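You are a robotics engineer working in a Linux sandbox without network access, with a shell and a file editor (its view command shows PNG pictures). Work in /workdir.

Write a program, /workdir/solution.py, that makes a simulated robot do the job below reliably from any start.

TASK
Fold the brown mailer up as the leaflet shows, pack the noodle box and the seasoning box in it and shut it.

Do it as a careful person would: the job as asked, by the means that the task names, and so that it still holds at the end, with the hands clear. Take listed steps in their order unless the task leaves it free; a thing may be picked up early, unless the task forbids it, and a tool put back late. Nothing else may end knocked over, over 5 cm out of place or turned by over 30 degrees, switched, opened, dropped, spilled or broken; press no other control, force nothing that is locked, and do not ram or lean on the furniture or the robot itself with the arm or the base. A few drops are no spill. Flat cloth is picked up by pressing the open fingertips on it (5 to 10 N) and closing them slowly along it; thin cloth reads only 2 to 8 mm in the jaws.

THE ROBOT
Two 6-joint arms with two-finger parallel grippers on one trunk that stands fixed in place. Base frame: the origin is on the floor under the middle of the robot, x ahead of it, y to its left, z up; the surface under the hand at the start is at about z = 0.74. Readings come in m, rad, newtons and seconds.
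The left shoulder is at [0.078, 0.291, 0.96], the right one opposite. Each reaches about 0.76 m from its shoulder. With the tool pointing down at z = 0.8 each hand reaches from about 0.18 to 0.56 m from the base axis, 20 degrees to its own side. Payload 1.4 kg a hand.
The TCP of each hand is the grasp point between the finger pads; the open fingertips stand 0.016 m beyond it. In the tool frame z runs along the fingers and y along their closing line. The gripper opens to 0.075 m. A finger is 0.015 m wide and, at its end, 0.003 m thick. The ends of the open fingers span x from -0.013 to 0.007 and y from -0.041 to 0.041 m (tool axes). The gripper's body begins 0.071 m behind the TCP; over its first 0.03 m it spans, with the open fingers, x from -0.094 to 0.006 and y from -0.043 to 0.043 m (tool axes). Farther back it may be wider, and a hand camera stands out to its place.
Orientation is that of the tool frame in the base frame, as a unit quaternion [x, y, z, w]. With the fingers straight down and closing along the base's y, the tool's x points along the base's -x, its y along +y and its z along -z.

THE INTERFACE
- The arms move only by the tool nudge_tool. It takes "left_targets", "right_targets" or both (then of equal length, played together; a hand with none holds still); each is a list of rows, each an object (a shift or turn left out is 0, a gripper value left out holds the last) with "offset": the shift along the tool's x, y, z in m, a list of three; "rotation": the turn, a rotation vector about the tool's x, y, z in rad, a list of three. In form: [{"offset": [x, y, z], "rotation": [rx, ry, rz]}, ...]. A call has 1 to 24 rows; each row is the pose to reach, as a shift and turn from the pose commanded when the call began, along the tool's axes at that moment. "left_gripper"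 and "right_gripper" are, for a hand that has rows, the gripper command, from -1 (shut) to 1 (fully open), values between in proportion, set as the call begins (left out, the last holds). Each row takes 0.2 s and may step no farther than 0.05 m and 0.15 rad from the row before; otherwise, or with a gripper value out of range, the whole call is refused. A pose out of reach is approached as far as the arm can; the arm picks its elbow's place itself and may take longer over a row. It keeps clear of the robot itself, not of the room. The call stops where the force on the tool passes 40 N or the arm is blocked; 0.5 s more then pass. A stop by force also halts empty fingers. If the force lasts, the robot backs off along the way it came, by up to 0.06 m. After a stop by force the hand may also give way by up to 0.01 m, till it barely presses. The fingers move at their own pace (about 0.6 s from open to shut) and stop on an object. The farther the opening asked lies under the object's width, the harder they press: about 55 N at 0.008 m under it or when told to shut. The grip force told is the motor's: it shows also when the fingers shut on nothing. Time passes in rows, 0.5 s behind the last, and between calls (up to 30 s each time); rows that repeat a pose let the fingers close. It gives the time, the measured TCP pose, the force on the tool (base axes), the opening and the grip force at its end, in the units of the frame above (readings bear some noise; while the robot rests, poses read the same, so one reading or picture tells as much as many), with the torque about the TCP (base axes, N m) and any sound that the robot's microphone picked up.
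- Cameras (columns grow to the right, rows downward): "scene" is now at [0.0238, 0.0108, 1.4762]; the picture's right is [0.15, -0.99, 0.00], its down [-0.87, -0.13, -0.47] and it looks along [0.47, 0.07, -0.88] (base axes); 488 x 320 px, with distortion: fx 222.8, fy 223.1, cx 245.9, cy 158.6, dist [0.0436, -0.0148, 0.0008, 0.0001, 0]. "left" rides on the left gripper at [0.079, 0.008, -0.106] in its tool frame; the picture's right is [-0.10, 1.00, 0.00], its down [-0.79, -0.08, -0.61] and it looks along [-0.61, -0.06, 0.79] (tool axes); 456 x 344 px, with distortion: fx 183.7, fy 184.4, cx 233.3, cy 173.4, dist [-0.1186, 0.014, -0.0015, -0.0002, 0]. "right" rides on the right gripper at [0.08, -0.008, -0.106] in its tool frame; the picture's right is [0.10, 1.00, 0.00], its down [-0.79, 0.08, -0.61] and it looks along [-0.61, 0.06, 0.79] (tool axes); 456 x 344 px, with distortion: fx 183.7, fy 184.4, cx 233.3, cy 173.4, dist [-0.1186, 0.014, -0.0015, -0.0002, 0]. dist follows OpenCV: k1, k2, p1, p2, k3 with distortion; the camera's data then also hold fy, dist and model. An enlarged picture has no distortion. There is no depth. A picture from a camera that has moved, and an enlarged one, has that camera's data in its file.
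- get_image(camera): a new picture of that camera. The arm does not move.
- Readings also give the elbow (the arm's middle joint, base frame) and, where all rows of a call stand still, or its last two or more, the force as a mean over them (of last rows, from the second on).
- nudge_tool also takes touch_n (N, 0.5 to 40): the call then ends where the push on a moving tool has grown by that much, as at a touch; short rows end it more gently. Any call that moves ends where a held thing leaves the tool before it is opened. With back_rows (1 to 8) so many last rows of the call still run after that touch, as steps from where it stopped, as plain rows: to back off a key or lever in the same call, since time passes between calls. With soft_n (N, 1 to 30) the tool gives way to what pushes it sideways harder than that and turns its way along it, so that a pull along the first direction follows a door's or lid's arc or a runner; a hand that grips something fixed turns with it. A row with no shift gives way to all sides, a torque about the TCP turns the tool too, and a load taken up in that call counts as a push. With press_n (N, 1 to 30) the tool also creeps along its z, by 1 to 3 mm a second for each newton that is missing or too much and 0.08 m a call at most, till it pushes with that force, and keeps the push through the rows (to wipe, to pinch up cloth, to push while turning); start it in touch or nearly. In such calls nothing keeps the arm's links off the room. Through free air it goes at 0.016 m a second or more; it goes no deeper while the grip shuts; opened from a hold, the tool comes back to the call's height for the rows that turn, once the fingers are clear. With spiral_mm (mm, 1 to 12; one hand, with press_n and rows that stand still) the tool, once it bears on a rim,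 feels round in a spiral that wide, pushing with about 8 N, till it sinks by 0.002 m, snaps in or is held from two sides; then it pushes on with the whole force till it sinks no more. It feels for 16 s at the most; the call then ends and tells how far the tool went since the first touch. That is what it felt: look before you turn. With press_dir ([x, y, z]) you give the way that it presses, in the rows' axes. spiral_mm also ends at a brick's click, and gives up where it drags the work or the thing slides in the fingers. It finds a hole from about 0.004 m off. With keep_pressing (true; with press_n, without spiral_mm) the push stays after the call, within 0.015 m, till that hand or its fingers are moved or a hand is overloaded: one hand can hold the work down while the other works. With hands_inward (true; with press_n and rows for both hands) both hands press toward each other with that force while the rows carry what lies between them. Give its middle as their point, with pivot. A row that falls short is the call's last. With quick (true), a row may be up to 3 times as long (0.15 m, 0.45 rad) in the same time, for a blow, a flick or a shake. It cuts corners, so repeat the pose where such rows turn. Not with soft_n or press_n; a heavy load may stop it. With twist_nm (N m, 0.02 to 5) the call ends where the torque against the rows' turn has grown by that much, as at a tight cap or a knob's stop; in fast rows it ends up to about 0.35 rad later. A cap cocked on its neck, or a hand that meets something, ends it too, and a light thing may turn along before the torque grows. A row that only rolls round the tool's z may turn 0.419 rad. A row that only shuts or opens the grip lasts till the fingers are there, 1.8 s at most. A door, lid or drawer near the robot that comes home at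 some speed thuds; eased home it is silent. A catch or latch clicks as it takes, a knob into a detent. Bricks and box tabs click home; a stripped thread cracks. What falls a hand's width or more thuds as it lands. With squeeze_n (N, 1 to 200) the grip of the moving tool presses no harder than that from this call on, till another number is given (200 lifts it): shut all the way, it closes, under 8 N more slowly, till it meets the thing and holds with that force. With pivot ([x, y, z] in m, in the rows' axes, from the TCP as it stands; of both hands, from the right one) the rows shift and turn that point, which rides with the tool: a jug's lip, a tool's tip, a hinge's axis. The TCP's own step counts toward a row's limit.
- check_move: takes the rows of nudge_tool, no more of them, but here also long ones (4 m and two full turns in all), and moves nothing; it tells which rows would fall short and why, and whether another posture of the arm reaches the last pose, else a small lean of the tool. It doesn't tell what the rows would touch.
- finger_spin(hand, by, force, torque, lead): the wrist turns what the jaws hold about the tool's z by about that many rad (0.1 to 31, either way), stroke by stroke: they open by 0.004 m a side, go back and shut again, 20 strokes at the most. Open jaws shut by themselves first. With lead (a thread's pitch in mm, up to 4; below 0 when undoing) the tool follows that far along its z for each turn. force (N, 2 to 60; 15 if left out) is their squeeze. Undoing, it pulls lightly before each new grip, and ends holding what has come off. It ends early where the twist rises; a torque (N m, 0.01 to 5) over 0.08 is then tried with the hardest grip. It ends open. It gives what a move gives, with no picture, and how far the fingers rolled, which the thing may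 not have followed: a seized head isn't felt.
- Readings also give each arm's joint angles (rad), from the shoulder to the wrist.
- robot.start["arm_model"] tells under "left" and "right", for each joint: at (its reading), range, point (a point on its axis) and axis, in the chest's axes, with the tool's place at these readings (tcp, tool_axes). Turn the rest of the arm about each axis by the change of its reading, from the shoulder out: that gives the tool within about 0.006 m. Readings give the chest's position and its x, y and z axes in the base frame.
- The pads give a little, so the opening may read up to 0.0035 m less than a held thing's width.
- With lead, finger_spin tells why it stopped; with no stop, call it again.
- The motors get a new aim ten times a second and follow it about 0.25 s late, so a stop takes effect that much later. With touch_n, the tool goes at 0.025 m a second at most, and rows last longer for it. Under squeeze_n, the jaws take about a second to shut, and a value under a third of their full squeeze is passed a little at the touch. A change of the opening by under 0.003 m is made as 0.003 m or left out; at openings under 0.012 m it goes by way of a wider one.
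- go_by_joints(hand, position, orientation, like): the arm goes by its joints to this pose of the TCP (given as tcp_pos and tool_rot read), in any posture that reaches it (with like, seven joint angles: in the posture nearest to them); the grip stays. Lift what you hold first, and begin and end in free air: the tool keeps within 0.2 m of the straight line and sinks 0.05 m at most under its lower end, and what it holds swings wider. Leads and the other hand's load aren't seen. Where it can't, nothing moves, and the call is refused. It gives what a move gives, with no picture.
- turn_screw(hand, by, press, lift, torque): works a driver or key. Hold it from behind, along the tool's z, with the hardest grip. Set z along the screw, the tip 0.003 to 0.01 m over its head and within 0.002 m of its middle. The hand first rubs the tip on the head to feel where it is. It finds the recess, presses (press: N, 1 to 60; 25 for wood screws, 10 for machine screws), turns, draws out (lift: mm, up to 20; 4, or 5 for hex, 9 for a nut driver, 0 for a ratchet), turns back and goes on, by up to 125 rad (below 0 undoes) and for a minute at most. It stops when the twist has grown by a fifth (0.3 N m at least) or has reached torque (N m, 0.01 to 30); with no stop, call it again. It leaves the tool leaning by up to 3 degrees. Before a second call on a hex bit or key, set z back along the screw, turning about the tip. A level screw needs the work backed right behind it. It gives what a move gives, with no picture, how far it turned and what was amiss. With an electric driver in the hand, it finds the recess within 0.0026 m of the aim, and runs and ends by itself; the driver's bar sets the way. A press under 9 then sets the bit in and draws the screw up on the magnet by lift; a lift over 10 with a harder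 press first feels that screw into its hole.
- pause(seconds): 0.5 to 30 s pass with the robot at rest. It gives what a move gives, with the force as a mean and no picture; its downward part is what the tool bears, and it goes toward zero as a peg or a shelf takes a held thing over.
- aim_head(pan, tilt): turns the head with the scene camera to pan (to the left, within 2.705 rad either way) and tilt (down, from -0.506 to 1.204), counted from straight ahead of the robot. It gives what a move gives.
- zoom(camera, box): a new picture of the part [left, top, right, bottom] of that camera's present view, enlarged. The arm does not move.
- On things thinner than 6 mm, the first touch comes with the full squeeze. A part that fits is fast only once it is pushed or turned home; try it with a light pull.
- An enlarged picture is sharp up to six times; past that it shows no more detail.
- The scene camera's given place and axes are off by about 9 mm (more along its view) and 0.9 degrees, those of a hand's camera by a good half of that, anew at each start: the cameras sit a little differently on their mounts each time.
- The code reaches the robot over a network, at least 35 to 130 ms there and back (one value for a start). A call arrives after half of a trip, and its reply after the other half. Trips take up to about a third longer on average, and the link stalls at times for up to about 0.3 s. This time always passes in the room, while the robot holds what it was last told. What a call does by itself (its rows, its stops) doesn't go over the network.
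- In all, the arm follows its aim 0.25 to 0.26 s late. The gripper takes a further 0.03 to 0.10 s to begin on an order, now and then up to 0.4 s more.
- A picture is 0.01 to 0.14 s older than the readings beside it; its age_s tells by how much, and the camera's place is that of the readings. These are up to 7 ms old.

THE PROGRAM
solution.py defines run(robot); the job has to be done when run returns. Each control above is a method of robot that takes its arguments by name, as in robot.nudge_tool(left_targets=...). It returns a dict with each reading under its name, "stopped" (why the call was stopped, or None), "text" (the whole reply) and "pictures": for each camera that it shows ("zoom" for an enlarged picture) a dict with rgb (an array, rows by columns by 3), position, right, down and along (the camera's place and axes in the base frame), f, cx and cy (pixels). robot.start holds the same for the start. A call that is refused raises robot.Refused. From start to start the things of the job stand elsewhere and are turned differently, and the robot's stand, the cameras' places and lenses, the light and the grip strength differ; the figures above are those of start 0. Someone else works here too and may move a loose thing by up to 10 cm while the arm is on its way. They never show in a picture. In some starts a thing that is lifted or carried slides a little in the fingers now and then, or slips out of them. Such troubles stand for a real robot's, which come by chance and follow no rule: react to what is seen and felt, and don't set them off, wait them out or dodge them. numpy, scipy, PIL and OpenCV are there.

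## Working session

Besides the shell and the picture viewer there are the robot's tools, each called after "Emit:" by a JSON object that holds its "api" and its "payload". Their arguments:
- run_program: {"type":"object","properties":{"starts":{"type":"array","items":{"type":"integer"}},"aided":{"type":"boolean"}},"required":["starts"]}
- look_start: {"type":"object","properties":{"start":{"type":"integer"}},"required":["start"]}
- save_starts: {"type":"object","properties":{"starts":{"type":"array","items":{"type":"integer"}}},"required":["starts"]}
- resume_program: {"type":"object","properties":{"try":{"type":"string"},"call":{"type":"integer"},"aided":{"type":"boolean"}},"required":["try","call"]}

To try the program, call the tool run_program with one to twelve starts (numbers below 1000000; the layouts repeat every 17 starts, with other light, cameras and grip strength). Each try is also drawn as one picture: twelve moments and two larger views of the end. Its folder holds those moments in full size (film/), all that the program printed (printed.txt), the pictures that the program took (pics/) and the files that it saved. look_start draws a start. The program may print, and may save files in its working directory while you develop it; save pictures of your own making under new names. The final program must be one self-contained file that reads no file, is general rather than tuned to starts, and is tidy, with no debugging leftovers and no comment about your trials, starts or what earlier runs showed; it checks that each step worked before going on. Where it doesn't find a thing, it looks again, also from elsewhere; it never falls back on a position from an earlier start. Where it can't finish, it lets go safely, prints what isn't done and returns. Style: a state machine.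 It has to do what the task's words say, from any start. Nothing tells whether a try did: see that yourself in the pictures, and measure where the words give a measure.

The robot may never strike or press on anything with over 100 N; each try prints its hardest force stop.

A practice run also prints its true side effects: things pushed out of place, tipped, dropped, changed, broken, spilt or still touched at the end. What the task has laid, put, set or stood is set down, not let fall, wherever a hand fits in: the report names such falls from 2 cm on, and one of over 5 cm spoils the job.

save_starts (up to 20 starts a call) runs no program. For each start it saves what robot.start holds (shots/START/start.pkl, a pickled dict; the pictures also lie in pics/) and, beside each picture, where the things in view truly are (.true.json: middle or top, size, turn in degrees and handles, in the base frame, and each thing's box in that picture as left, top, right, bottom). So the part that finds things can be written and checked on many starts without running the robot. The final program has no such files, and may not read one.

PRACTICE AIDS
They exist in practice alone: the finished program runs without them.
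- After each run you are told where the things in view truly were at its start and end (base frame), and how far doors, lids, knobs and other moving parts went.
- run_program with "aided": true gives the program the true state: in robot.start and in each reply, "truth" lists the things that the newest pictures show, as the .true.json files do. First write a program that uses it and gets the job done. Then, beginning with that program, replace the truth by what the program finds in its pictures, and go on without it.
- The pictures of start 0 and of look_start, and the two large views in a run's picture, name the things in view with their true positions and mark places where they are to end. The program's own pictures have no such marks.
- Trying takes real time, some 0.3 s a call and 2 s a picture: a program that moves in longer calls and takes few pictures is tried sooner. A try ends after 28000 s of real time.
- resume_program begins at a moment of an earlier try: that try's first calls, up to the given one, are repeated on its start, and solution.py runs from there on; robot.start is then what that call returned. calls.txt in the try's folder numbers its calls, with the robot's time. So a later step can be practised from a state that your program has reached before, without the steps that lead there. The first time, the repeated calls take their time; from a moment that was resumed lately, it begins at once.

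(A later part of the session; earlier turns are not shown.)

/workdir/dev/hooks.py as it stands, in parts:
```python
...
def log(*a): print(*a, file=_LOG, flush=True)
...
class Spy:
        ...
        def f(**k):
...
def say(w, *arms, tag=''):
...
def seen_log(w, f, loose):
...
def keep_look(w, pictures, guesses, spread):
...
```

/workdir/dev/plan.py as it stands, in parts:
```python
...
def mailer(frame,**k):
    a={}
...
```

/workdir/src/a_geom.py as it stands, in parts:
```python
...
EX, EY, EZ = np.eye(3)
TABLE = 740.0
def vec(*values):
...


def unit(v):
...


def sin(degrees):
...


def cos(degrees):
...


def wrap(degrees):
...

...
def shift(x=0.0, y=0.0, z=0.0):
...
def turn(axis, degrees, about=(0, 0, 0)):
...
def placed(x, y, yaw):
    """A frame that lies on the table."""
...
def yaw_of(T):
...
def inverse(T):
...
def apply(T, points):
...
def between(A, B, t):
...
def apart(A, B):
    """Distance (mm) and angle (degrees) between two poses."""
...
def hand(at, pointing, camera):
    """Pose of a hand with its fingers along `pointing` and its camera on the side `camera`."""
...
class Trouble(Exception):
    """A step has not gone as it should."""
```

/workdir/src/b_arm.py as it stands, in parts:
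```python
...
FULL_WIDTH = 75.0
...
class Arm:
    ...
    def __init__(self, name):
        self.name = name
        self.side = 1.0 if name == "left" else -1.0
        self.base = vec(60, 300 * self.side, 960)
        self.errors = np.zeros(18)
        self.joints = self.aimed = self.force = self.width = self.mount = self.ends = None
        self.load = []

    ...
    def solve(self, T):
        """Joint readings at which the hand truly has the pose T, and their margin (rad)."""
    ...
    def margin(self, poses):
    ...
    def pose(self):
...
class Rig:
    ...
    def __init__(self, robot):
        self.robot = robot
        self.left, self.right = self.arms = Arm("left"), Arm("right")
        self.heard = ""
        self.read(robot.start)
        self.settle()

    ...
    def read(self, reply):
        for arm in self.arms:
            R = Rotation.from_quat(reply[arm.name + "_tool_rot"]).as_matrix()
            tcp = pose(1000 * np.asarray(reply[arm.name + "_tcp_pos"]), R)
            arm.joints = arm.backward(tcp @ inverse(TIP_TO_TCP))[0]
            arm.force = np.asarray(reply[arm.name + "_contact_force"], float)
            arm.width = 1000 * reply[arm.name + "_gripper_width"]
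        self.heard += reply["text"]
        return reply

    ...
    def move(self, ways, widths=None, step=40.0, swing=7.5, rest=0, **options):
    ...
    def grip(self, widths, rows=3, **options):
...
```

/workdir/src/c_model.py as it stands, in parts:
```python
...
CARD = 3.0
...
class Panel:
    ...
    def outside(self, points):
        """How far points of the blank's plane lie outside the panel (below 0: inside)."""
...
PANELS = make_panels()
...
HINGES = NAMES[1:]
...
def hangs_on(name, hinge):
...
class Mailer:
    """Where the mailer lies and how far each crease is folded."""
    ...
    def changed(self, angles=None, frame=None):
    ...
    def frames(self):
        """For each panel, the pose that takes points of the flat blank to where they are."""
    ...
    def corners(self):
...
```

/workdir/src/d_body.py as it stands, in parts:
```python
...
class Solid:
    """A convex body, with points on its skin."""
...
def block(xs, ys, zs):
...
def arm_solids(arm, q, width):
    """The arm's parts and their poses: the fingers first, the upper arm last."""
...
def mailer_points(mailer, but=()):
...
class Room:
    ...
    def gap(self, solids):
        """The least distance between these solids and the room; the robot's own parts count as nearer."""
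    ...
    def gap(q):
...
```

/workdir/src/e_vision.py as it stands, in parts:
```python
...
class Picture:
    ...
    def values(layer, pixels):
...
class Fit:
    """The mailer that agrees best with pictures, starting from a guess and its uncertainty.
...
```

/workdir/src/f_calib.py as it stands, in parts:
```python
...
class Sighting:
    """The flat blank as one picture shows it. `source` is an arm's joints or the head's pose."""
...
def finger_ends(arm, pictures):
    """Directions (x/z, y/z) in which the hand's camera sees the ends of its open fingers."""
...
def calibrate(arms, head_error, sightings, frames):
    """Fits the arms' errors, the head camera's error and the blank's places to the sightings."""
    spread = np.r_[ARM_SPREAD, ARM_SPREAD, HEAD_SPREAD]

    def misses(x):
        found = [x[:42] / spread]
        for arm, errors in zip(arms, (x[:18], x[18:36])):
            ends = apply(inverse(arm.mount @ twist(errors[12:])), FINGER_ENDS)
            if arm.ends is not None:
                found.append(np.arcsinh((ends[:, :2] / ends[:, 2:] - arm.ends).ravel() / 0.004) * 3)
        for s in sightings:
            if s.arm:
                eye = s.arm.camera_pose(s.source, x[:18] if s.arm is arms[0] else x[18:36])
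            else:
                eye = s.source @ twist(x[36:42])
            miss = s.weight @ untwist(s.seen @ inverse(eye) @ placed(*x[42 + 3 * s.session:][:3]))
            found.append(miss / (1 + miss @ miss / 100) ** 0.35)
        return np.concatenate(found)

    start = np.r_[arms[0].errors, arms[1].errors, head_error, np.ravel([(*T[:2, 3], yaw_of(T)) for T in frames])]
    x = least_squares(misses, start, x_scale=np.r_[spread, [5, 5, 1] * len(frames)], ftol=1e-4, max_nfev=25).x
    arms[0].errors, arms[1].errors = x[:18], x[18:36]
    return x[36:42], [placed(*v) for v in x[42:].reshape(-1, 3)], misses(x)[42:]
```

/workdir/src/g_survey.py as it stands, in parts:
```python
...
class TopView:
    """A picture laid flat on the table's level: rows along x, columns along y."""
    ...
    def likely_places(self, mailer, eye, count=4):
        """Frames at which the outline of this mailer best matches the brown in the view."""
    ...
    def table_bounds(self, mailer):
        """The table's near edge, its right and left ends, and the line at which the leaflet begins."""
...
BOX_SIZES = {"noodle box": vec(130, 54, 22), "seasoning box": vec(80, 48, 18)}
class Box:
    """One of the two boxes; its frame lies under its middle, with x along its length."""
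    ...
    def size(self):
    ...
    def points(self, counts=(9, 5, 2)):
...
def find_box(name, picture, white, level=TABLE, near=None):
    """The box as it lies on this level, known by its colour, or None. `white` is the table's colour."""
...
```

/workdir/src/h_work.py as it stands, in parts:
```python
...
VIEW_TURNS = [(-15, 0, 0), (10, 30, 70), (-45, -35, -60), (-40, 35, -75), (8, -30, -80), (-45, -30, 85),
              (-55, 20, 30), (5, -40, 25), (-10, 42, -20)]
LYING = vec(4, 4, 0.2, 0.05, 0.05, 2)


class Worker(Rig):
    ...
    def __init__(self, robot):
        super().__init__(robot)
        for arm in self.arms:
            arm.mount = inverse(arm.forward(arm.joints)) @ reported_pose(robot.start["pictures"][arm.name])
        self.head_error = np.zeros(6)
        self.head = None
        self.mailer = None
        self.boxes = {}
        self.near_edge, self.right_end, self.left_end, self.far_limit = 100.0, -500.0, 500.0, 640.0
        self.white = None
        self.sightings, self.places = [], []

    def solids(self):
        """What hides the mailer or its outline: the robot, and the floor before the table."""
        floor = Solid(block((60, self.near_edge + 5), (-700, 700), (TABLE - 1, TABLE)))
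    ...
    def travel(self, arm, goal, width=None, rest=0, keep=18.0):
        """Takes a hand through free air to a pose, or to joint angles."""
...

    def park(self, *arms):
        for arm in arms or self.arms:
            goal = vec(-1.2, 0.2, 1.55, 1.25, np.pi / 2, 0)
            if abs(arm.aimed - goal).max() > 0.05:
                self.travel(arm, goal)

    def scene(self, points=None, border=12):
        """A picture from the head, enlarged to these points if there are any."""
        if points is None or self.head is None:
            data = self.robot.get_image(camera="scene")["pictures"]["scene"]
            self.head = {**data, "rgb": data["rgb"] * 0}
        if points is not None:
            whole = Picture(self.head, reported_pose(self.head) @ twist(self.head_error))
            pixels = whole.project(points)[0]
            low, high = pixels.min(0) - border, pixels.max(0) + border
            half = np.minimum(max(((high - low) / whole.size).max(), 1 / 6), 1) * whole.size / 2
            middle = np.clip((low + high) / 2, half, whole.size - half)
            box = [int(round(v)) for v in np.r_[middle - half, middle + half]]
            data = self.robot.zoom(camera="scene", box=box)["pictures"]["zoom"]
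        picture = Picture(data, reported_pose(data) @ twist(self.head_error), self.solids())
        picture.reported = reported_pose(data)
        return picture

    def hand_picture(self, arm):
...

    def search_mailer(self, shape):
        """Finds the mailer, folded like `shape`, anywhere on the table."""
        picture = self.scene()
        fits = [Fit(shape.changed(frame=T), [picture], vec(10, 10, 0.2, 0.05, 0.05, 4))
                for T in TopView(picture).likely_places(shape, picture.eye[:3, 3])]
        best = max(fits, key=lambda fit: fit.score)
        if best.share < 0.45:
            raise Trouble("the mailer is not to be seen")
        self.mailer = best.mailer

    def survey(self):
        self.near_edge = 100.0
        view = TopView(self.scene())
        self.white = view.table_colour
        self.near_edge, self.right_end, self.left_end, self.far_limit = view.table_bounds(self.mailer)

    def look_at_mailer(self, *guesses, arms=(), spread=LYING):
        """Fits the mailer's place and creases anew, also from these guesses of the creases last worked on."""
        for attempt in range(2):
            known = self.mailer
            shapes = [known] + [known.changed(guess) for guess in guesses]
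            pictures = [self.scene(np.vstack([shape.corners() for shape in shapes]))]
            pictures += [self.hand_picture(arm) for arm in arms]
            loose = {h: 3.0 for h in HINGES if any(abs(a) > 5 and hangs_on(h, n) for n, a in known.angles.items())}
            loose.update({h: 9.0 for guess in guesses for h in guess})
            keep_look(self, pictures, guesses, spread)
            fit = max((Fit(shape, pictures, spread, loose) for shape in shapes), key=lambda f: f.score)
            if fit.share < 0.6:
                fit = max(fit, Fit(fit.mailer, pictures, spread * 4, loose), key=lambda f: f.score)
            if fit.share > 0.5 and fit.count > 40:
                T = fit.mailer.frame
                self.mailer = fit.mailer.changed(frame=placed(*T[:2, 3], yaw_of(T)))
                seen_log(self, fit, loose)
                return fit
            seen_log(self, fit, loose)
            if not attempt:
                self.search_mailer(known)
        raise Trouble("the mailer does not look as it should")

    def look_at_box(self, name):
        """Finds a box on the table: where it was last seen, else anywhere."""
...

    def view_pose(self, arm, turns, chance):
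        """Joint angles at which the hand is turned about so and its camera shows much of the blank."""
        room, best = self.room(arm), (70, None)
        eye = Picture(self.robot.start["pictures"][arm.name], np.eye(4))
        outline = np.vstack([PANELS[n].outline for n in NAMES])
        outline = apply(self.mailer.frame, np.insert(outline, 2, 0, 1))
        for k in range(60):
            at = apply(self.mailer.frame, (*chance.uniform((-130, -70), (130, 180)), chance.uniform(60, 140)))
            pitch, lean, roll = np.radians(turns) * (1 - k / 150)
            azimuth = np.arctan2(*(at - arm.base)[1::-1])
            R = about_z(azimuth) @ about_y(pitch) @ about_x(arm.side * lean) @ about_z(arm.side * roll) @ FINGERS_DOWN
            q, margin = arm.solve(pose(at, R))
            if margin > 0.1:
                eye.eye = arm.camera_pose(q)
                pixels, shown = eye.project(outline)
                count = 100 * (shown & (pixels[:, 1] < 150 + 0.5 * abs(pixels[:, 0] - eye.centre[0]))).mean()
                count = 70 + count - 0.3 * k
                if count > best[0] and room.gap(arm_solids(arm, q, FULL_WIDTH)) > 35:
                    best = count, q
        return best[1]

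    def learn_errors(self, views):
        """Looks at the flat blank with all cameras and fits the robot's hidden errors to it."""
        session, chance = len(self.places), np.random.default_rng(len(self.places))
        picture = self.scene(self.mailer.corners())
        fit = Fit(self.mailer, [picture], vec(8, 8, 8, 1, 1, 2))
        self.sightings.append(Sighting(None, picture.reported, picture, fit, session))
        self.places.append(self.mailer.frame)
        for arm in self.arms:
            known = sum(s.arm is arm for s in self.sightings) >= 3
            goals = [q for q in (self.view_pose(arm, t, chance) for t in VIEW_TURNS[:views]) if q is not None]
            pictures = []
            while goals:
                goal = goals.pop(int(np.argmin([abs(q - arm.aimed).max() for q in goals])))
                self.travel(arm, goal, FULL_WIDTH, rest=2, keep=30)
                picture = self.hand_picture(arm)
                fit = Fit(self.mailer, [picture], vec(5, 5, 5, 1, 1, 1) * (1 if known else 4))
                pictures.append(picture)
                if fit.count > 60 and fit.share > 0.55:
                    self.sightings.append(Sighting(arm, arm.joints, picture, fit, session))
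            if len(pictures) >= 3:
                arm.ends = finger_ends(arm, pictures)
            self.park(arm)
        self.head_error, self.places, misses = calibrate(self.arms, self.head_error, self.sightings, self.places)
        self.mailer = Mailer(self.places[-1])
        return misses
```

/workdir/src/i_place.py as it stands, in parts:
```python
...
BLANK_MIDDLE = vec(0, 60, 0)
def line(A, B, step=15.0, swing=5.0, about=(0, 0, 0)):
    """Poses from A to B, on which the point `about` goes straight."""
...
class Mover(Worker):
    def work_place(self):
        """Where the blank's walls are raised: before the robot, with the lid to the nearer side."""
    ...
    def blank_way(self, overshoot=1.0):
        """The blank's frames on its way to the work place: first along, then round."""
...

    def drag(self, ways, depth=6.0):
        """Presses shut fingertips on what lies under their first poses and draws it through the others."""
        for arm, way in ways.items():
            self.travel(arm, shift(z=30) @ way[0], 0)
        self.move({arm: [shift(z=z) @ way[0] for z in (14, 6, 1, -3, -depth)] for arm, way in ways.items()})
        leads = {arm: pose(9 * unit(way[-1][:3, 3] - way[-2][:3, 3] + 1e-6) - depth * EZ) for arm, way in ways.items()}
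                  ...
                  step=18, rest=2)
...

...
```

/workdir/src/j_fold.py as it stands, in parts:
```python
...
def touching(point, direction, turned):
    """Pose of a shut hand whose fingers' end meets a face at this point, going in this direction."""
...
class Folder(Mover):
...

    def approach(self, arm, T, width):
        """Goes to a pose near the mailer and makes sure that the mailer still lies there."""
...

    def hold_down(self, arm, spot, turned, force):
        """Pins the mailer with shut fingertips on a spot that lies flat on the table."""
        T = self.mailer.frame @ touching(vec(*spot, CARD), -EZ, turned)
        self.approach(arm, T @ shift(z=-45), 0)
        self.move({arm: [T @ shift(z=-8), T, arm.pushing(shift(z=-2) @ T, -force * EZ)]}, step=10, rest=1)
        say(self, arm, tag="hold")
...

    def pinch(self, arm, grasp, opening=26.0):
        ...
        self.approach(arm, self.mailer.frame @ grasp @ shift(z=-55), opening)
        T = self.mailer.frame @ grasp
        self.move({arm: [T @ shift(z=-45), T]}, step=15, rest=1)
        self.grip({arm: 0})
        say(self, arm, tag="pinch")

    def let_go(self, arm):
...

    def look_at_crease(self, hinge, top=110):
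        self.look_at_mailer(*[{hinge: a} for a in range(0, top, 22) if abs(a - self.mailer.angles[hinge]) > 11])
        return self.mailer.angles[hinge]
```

```bash
cd /workdir && cp -r src /tmp/src_055 && cp -r src dev/src_055 && python3 - <<'EOF'
import re
def sub(f, old, new, count=1):
    s=open('src/'+f).read()
    assert s.count(old)>=1, (f, old[:60])
    if count==1: assert s.count(old)==1, (f, 'many', old[:60])
    open('src/'+f,'w').write(s.replace(old,new))

# ---- arms
sub('b_arm.py','        self.heard = ""\n','        self.clicks = 0\n')
sub('b_arm.py','        self.heard += reply["text"]\n','        self.clicks += "".join(re.findall(r"heard:.*", reply["text"])).count("click")\n')

# ---- worker
sub('h_work.py','''        self.sightings, self.places = [], []
''','''        self.sightings, self.places = [], []
        self.locked = set()
        self.holder = None
''')
sub('h_work.py','''    def park(self, *arms):
        for arm in arms or self.arms:
            goal = vec(-1.2, 0.2, 1.55, 1.25, np.pi / 2, 0)
            if abs(arm.aimed - goal).max() > 0.05:
                self.travel(arm, goal)
''','''    def park(self, *arms):
        for arm in arms or self.arms:
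            if abs(arm.aimed - PARKED).max() > 0.05:
                self.travel(arm, PARKED)

    def turn_head(self, pan=0.0, tilt=1.1):
        if self.gaze != (pan, tilt):
            self.read(self.robot.aim_head(pan=pan, tilt=tilt))
            self.gaze, self.head = (pan, tilt), None

    def look_around(self, find, name):
        """What `find` finds with the head straight, or else with the head turned."""
        for gaze in GAZES:
            self.turn_head(*gaze)
            found = find()
            if found:
                break
        self.turn_head()
        if not found:
            raise Trouble("the %s is not to be seen" % name)
        return found
''')
sub('h_work.py','        self.head = None\n        self.mailer','        self.head = self.gaze = None\n        self.mailer')
sub('h_work.py','LYING = vec(4, 4, 0.2, 0.05, 0.05, 2)\n','''GAZES = [(0.0, 1.1), (0.55, 1.0), (-0.55, 1.0)]
PARKED = vec(-1.2, 0.2, 1.55, 1.25, np.pi / 2, 0)
LYING = vec(4, 4, 0.2, 0.05, 0.05, 2)


def crease_guesses(hinge, top=110):
    return [{hinge: angle} for angle in range(0, top, 22)]
''')
s=open('src/h_work.py').read()
a=s.index('    def search_mailer'); b=s.index('    def view_pose')
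s=s[:a]+'''    def search_mailer(self, shape):
        """Finds the mailer, folded like `shape`, anywhere on the table."""
        def find():
            picture = self.scene()
            fits = [Fit(shape.changed(frame=T), [picture], vec(10, 10, 0.2, 0.05, 0.05, 4))
                    for T in TopView(picture).likely_places(shape, picture.eye[:3, 3])]
            best = max(fits, key=lambda fit: fit.score)
            return best.mailer if best.share > 0.45 else None

        self.mailer = self.look_around(find, "mailer")

    def survey(self):
        self.near_edge = 100.0
        view = TopView(self.scene())
        self.white = view.table_colour
        self.near_edge, self.right_end, self.left_end, self.far_limit = view.table_bounds(self.mailer)

    def fit_mailer(self, guesses=(), spread=LYING):
        """Fits the mailer's place and creases to a new picture, also from these guesses of some creases."""
        known = self.mailer
        loose = {h: 3.0 for h in HINGES if any(abs(a) > 5 and hangs_on(h, n) for n, a in known.angles.items())}
        loose.update({h: 9.0 for guess in guesses for h in guess})
        loose = {h: doubt for h, doubt in loose.items() if h not in self.locked}
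        shapes = [known] + [known.changed(guess) for guess in guesses
                            if any(abs(known.angles[h] - angle) > 10 for h, angle in guess.items())]
        pictures = [self.scene(np.vstack([shape.corners() for shape in shapes]))]
        keep_look(self, pictures, guesses, spread)
        fit = max((Fit(shape, pictures, spread, loose) for shape in shapes), key=lambda f: f.score)
        if fit.share < 0.6:
            fit = max(fit, Fit(fit.mailer, pictures, spread * 4, loose), key=lambda f: f.score)
        seen_log(self, fit, loose)
        if fit.share < 0.5 or fit.count < 40:
            return False
        T = fit.mailer.frame
        self.mailer = fit.mailer.changed(frame=placed(*T[:2, 3], yaw_of(T)))
        return True

    def look_at_mailer(self, guesses=(), spread=LYING):
        """Brings the model up to date, and searches the table if the mailer is not where it was."""
        if not self.fit_mailer(guesses, spread):
            self.search_mailer(self.mailer)
            if not self.fit_mailer(guesses, spread):
                raise Trouble("the mailer does not look as it should")

    def look_at_crease(self, hinge, top=110):
        self.look_at_mailer(crease_guesses(hinge, top))
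        return self.mailer.angles[hinge]

    def look_at_box(self, name):
        """Finds a box on the table: where it was last seen, else anywhere."""
        areas = [(self.boxes[name].frame[:3, 3], 110)] if name in self.boxes else []
        areas += [(vec(self.near_edge + 230, y, TABLE), 270) for y in (480, -480, 0)]

        def find():
            for middle, half in areas:
                box = find_box(name, self.scene(middle + block((-half, half), (-half, half), (0,))), self.white)
                if box:
                    return box if half < 200 else find_box(name, self.scene(box.points()), self.white) or box
            return next(filter(None, (find_box(name, self.hand_picture(arm), self.white) for arm in self.arms)), None)

        self.boxes[name] = self.look_around(find, name)
        return self.boxes[name]

    def approach(self, arm, T, width, keep=10):
        """Goes to a pose near the mailer and makes sure that the mailer still lies there."""
        before = self.mailer.frame
        self.travel(arm, T, width, keep=keep)
        if not self.fit_mailer() or (vec(*apart(before, self.mailer.frame)) > (8, 3)).any():
            raise Trouble("the mailer is no longer where it was")

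'''+s[b:]
a=s.index('    def learn_errors')
s=s[:a]+'''    def learn_errors(self, views):
        """Looks at the flat blank with all cameras and fits the robot's hidden errors to it."""
        self.look_at_mailer()
        session, chance = len(self.places), np.random.default_rng()
        picture = self.scene(self.mailer.corners())
        first = Fit(self.mailer, [picture], vec(8, 8, 8, 1, 1, 2))
        sightings = [Sighting(None, picture.reported, picture, first, session)]
        for arm in self.arms:
            goals = [q for q in (self.view_pose(arm, t, chance) for t in VIEW_TURNS[:views]) if q is not None]
            pictures = []
            while goals:
                goal = goals.pop(int(np.argmin([abs(q - arm.aimed).max() for q in goals])))
                self.travel(arm, goal, FULL_WIDTH, rest=2, keep=30)
                picture = self.hand_picture(arm)
                fit = Fit(self.mailer, [picture], vec(5, 5, 5, 1, 1, 1) * (1 if session else 4))
                pictures.append(picture)
                if fit.count > 60 and fit.share > 0.55:
                    sightings.append(Sighting(arm, arm.joints, picture, fit, session))
            self.park(arm)
            if sum(s.arm is arm for s in sightings) < views // 2:
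                raise Trouble("the %s camera does not find the blank where it was" % arm.name)
            arm.ends = finger_ends(arm, pictures)
        last = Fit(first.mailer, [self.scene(self.mailer.corners())], vec(8, 8, 8, 1, 1, 2))
        if last.share < 0.6 * first.share or (vec(*apart(first.mailer.frame, last.mailer.frame)) > (3, 1)).any():
            raise Trouble("the blank has been moved")
        self.sightings += sightings
        self.head_error, self.places = calibrate(self.arms, self.head_error, self.sightings, self.places + [self.mailer.frame])
        self.mailer = Mailer(self.places[-1])
        self.survey()
        log("calibrated", len(sightings), "table", self.near_edge, self.right_end, self.left_end, self.far_limit)
'''
open('src/h_work.py','w').write(s)
sub('f_calib.py',', misses(x)[42:]\n','\n')

# ---- mover
s=open('src/i_place.py').read()
a=s.index('    def drag')
s=s[:a]+'''    def drag(self, ways, depth):
        """Presses shut fingertips down on what lies under their first poses and draws it through the others."""
        self.move({arm: [shift(z=z) @ way[0] for z in (14, 6, 1, -3, -depth)] for arm, way in ways.items()})
        leads = {arm: pose(9 * unit(way[-1][:3, 3] - way[-2][:3, 3] + 1e-6) - depth * EZ) for arm, way in ways.items()}
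        self.move({arm: [shift(z=-depth) @ T for T in way[1:]] + [leads[arm] @ way[-1]] for arm, way in ways.items()},
                  step=18, rest=2)
        self.move({arm: [shift(z=5) @ arm.pose, shift(z=45) @ arm.pose] for arm in ways})

    def can_reach(self, arm, poses, width, room, gap=3.0):
        solved = [arm.solve(T) for T in poses]
        return (min(m for _, m in solved) > 0.05
                and all(room.gap(arm_solids(arm, q, width)) > gap for q, _ in solved))

    def track(self, arm, spot, way, both):
        """The poses of a fingertip that stays on this spot of the blank, as far along its way as it can."""
        poses = []
        for frame in way:
            at = apply(frame, (*spot, CARD))
            T = hand(at, -EZ, arm.base - at)
            if (at[0] < max(self.near_edge + 35, 265) or (both and arm.side * at[1] < 70)
                    or arm.margin([T, shift(z=45) @ T]) < 0.08):
                break
            poses.append(T)
        return poses

    def stroke(self, way):
        """Tracks for one hand that draws the blank along, or for two that also turn it."""
        flat = [PANELS[name] for name, T in self.mailer.frames().items() if T[2, 2] > cos(6)]
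        spots = [p for p in np.array(block(range(-210, 211, 15), range(-105, 280, 15), (0,)))[:, :2]
                 if all(min(panel.outside(p + d) for panel in flat) < 0
                        for d in 17 * vec((1, 1), (1, -1), (-1, 1), (-1, -1)))]
        along = apply(way[-1], BLANK_MIDDLE) - apply(way[0], BLANK_MIDDLE)

        def best(arms, both):
            tracks = [(arm, self.track(arm, spot, way, both), np.linalg.norm(spot - BLANK_MIDDLE[:2]))
                      for arm in arms for spot in spots]
            if both:
                ranked = sorted((t for t in tracks if t[2] > 100), key=lambda t: -len(t[1]) - min(t[2], 170) / 100)
            else:
                ranked = sorted((t for t in tracks if t[2] < 130), key=lambda t: t[2] / 15 - len(t[1]))
            rooms = {arm: self.room(arm) for arm in arms}
            for arm, poses, _ in ranked:
                if len(poses) > 1 and self.can_reach(arm, [shift(z=15) @ poses[0]], 0, rooms[arm], 8):
                    return {arm: poses}
            raise Trouble("no hand can slide the blank")

        if np.linalg.norm(along) > 90:
            way = line(way[0], pose(along) @ way[0])
            ways = best(self.arms, False)
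        else:
            ways = {**best([self.left], True), **best([self.right], True)}
        count = min(len(poses) for poses in ways.values())
        return {arm: poses[:count] for arm, poses in ways.items()}, way[count - 1]

    def slide_blank(self, tolerance=(15, 4)):
        """Slides the blank to the work place, unless it lies within this distance and angle of it."""
        self.look_at_mailer()
        for _ in range(9):
            if (vec(*apart(self.mailer.frame, self.work_place())) < tolerance).all():
                return
            ways, reached = self.stroke(self.blank_way(1.25))
            for arm, way in ways.items():
                self.approach(arm, shift(z=30) @ way[0], 0, keep=18)
            self.drag(ways, 6)
            self.mailer = self.mailer.changed(frame=between(self.mailer.frame, reached, 0.75))
            self.park()
            self.look_at_mailer(spread=LYING * 3)
        raise Trouble("the blank does not come to the work place")

    def arm_for(self, box):
        return self.left if box.frame[1, 3] > 0 else self.right

    def grasps(self, box, leans=(0,)):
        """The ways in which the nearer hand can take a box by its long sides, in the box's frame."""
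        arm = self.arm_for(box)
        room = self.room(arm, but=[box.name])
        grasps = [turn(EY, lean, (0, 0, 5)) @ hand(vec(0, 0, 5), -EZ, s * EX) for lean in leans for s in (1, -1)]
        return [g for g in grasps
                if self.can_reach(arm, [box.frame @ g, shift(z=45) @ box.frame @ g], FULL_WIDTH, room, gap=-3)]

    def draw_nearer(self, arm, box):
        """Draws a box that lies too far off toward the arm, with a fingertip on its top."""
        top = apply(box.frame, box.size[2] * EZ)
        inward = unit((arm.base - top) * (1, 1, 0))
        for lean in range(20, 70, 5):
            T = hand(top + 5 * sin(lean) * EZ, -cos(lean) * EZ - sin(lean) * inward, inward)
            if arm.margin([T, shift(z=30) @ T]) > 0.08:
                self.travel(arm, shift(z=30) @ T, 0)
                return self.drag({arm: line(T, pose(110 * inward) @ T)}, 8)
        raise Trouble("the %s lies out of reach" % box.name)

    def take_box(self, arm, box, grasp):
        """Grips a box after a close look at it, and lifts it a little."""
        self.travel(arm, shift(z=45) @ box.frame @ grasp, FULL_WIDTH, rest=1)
        seen = find_box(box.name, self.hand_picture(arm), self.white, near=box.frame[:3, 3])
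        turned = seen and wrap(2 * (yaw_of(seen.frame) - yaw_of(box.frame))) / 2
        log("box by hand", seen and seen.frame[:2, 3] - box.frame[:2, 3], turned)
        if seen is None or np.linalg.norm(seen.frame[:2, 3] - box.frame[:2, 3]) > 25 or abs(turned) > 10:
            raise Trouble("the %s is no longer where it was" % box.name)
        box.frame = placed(*seen.frame[:2, 3], yaw_of(box.frame) + turned)
        T = box.frame @ grasp
        self.move({arm: [shift(z=35) @ T]})
        self.move({arm: [T]}, step=12, rest=1)
        self.grip({arm: 0}, squeeze_n=25)
        if abs(arm.width - box.size[1]) > 6:
            raise Trouble("the %s is not in the fingers" % box.name)
        del self.boxes[box.name]
        arm.load, arm.taken_at = [Solid(apply(inverse(T), box.points((2, 2, 2))))], T
        self.move({arm: [shift(z=12) @ T]}, step=15)

    def set_down(self, arm, T):
        """Lowers the box in the fingers onto the table and lets it go."""
        self.move({arm: [shift(z=-1) @ T]}, step=6, rest=1)
        arm.load = []
        self.grip({arm: FULL_WIDTH})
        self.move({arm: [shift(z=45) @ T]})

    def clear_box(self, name, taken):
        """Sets a box aside unless it lies clear of the points in `taken`, where an upright hand can take it."""
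        def spare(frame):
            return np.linalg.norm(Box(name, frame).points((5, 3, 1))[:, None, :2] - taken[:, :2], axis=2).min()

        for _ in range(5):
            box = self.look_at_box(name)
            if self.grasps(box) and spare(box.frame) > 40:
                return
            arm, grasps = self.arm_for(box), self.grasps(box, (0, 15, -15, 30, -30, 45, -45))
            if grasps:
                room = self.room(arm, but=[name])
                homes = [placed(x, arm.side * y, yaw) for y in range(450, 640, 20)
                         for x in self.near_edge + vec(85, 130, 180, 230) for yaw in range(0, 360, 30)
                         if self.right_end + 55 < arm.side * y < self.left_end - 55 and x > 300]
                homes.sort(key=lambda H: sum(apart(H, box.frame)) + 100 * abs(H[1, 0]))
                plans = ((g, H) for H in homes if spare(H) > 55 and self.grasps(Box(name, shift(x=15) @ H))
                         for g in grasps[:2]
                         if self.can_reach(arm, [shift(z=12) @ T @ g for T in line(box.frame, H, 50, 20)], 60, room))
                grasp, home = next(plans, (None, None))
                if grasp is None:
                    raise Trouble("there is no room to set the %s aside" % name)
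                self.take_box(arm, box, grasp)
                self.move({arm: [shift(z=12) @ home @ grasp]}, step=20)
                self.set_down(arm, home @ grasp)
                self.boxes[name] = Box(name, home)
            else:
                self.draw_nearer(arm, box)
            self.park(arm)
        raise Trouble("the %s does not get out of the way" % name)

    def make_room(self):
        self.look_at_mailer()
        taken = [mailer_points(self.mailer.changed(frame=frame))[::12] for frame in self.blank_way()[::2]]
        taken = np.vstack(taken + [block(np.linspace(200, 640, 16), np.linspace(-370, 370, 25), (TABLE,))])
        for name in BOX_SIZES:
            self.clear_box(name, taken)
'''
open('src/i_place.py','w').write(s)
sub('b_arm.py','self.mount = self.ends = None\n','self.mount = self.ends = self.taken_at = None\n')

# ---- folder
s=open('src/j_fold.py').read()
a=s.index('    def approach'); b=s.index('    def hold_down'); s=s[:a]+s[b:]
s=s[:s.index('\n    def look_at_crease')]
open('src/j_fold.py','w').write(s)
sub('j_fold.py','''        T = self.mailer.frame @ touching(vec(*spot, CARD), -EZ, turned)
        self.approach(arm, T @ shift(z=-45), 0)
''','''        pinning = touching(vec(*spot, CARD), -EZ, turned)
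        self.approach(arm, self.mailer.frame @ pinning @ shift(z=-45), 0)
        self.holder, T = arm, self.mailer.frame @ pinning
''')
sub('j_fold.py','''        T = self.mailer.frame @ grasp
        self.move({arm: [T @ shift(z=-45), T]}, step=15, rest=1)
        self.grip({arm: 0})
        say(self, arm, tag="pinch")
''','''        self.holder, T = arm, self.mailer.frame @ grasp
        self.move({arm: [T @ shift(z=-45), T]}, step=15, rest=1)
        self.grip({arm: 0}, squeeze_n=200)
        say(self, arm, tag="pinch %.1f" % arm.width)
''')
EOF
grep -n "squeeze_n" src/*.py; grep -h "pinch" runs/05[0-3]*/log.txt | cut -c1-100 | head; grep -h -i "heard" runs/051*/log.txt | head -5 | cut -c1-200
```

```text
src/i_place.py:132:        self.grip({arm: 0}, squeeze_n=25)
src/j_fold.py:61:        self.grip({arm: 0}, squeeze_n=200)
src/k_steps.py:219:            self.move({worker: [worker.pushing(T, -5 * outward - down * EZ)]}, {worker: width}, swing=5, rest=1, squeeze_n=25)
src/k_steps.py:225:            self.move({worker: [worker.pushing(T, -3 * outward - 3 * EZ)]}, {worker: 0}, swing=4, rest=1, squeeze_n=25)
#332 773s pinch l [-24.1 -58.4  41.7] P[ 1.  0. -2.] w3 M[377, -9, 742] y-85.0 t0 B=88 F=90 Lbe=90 L
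#354 825s pinch l [-23.7 -61.1  41.1] P[-3.  0.  1.] w3 M[378, -11, 742] y-84.0 t0 B=88 F=90 Lbe=90 
#332 773s pinch l [-24.3 -59.8  40.6] P[ 0.  0. -2.] w3 M[377, -9, 742] y-85.0 t0 B=88 F=90 Lbe=90 L
#371 856s pinch l [-24.3 -60.6  41.2] P[-0.  0. -2.] w3 M[376, -12, 741] y-85.0 t0 B=88 F=90 Lbe=90 
#468 1037s pinch l [-27.9 -58.9  38.3] P[-0. -0.  1.] w3 M[377, -10, 741] y-84.0 t0 N[389, -13, 754]
#468 1037s pinch l [-28.1 -59.9  37.7] P[-1. -0.  3.] w3 M[376, -11, 741] y-84.0 t0 N[387, -14, 754]
#498 1103s pinch r [ 22.8 -60.9  41.9] P[ 1.  1. -1.] w3 M[377, -10, 741] y-83.0 t0 N[388, -13, 754]
   !! #412 heard: click, click
```

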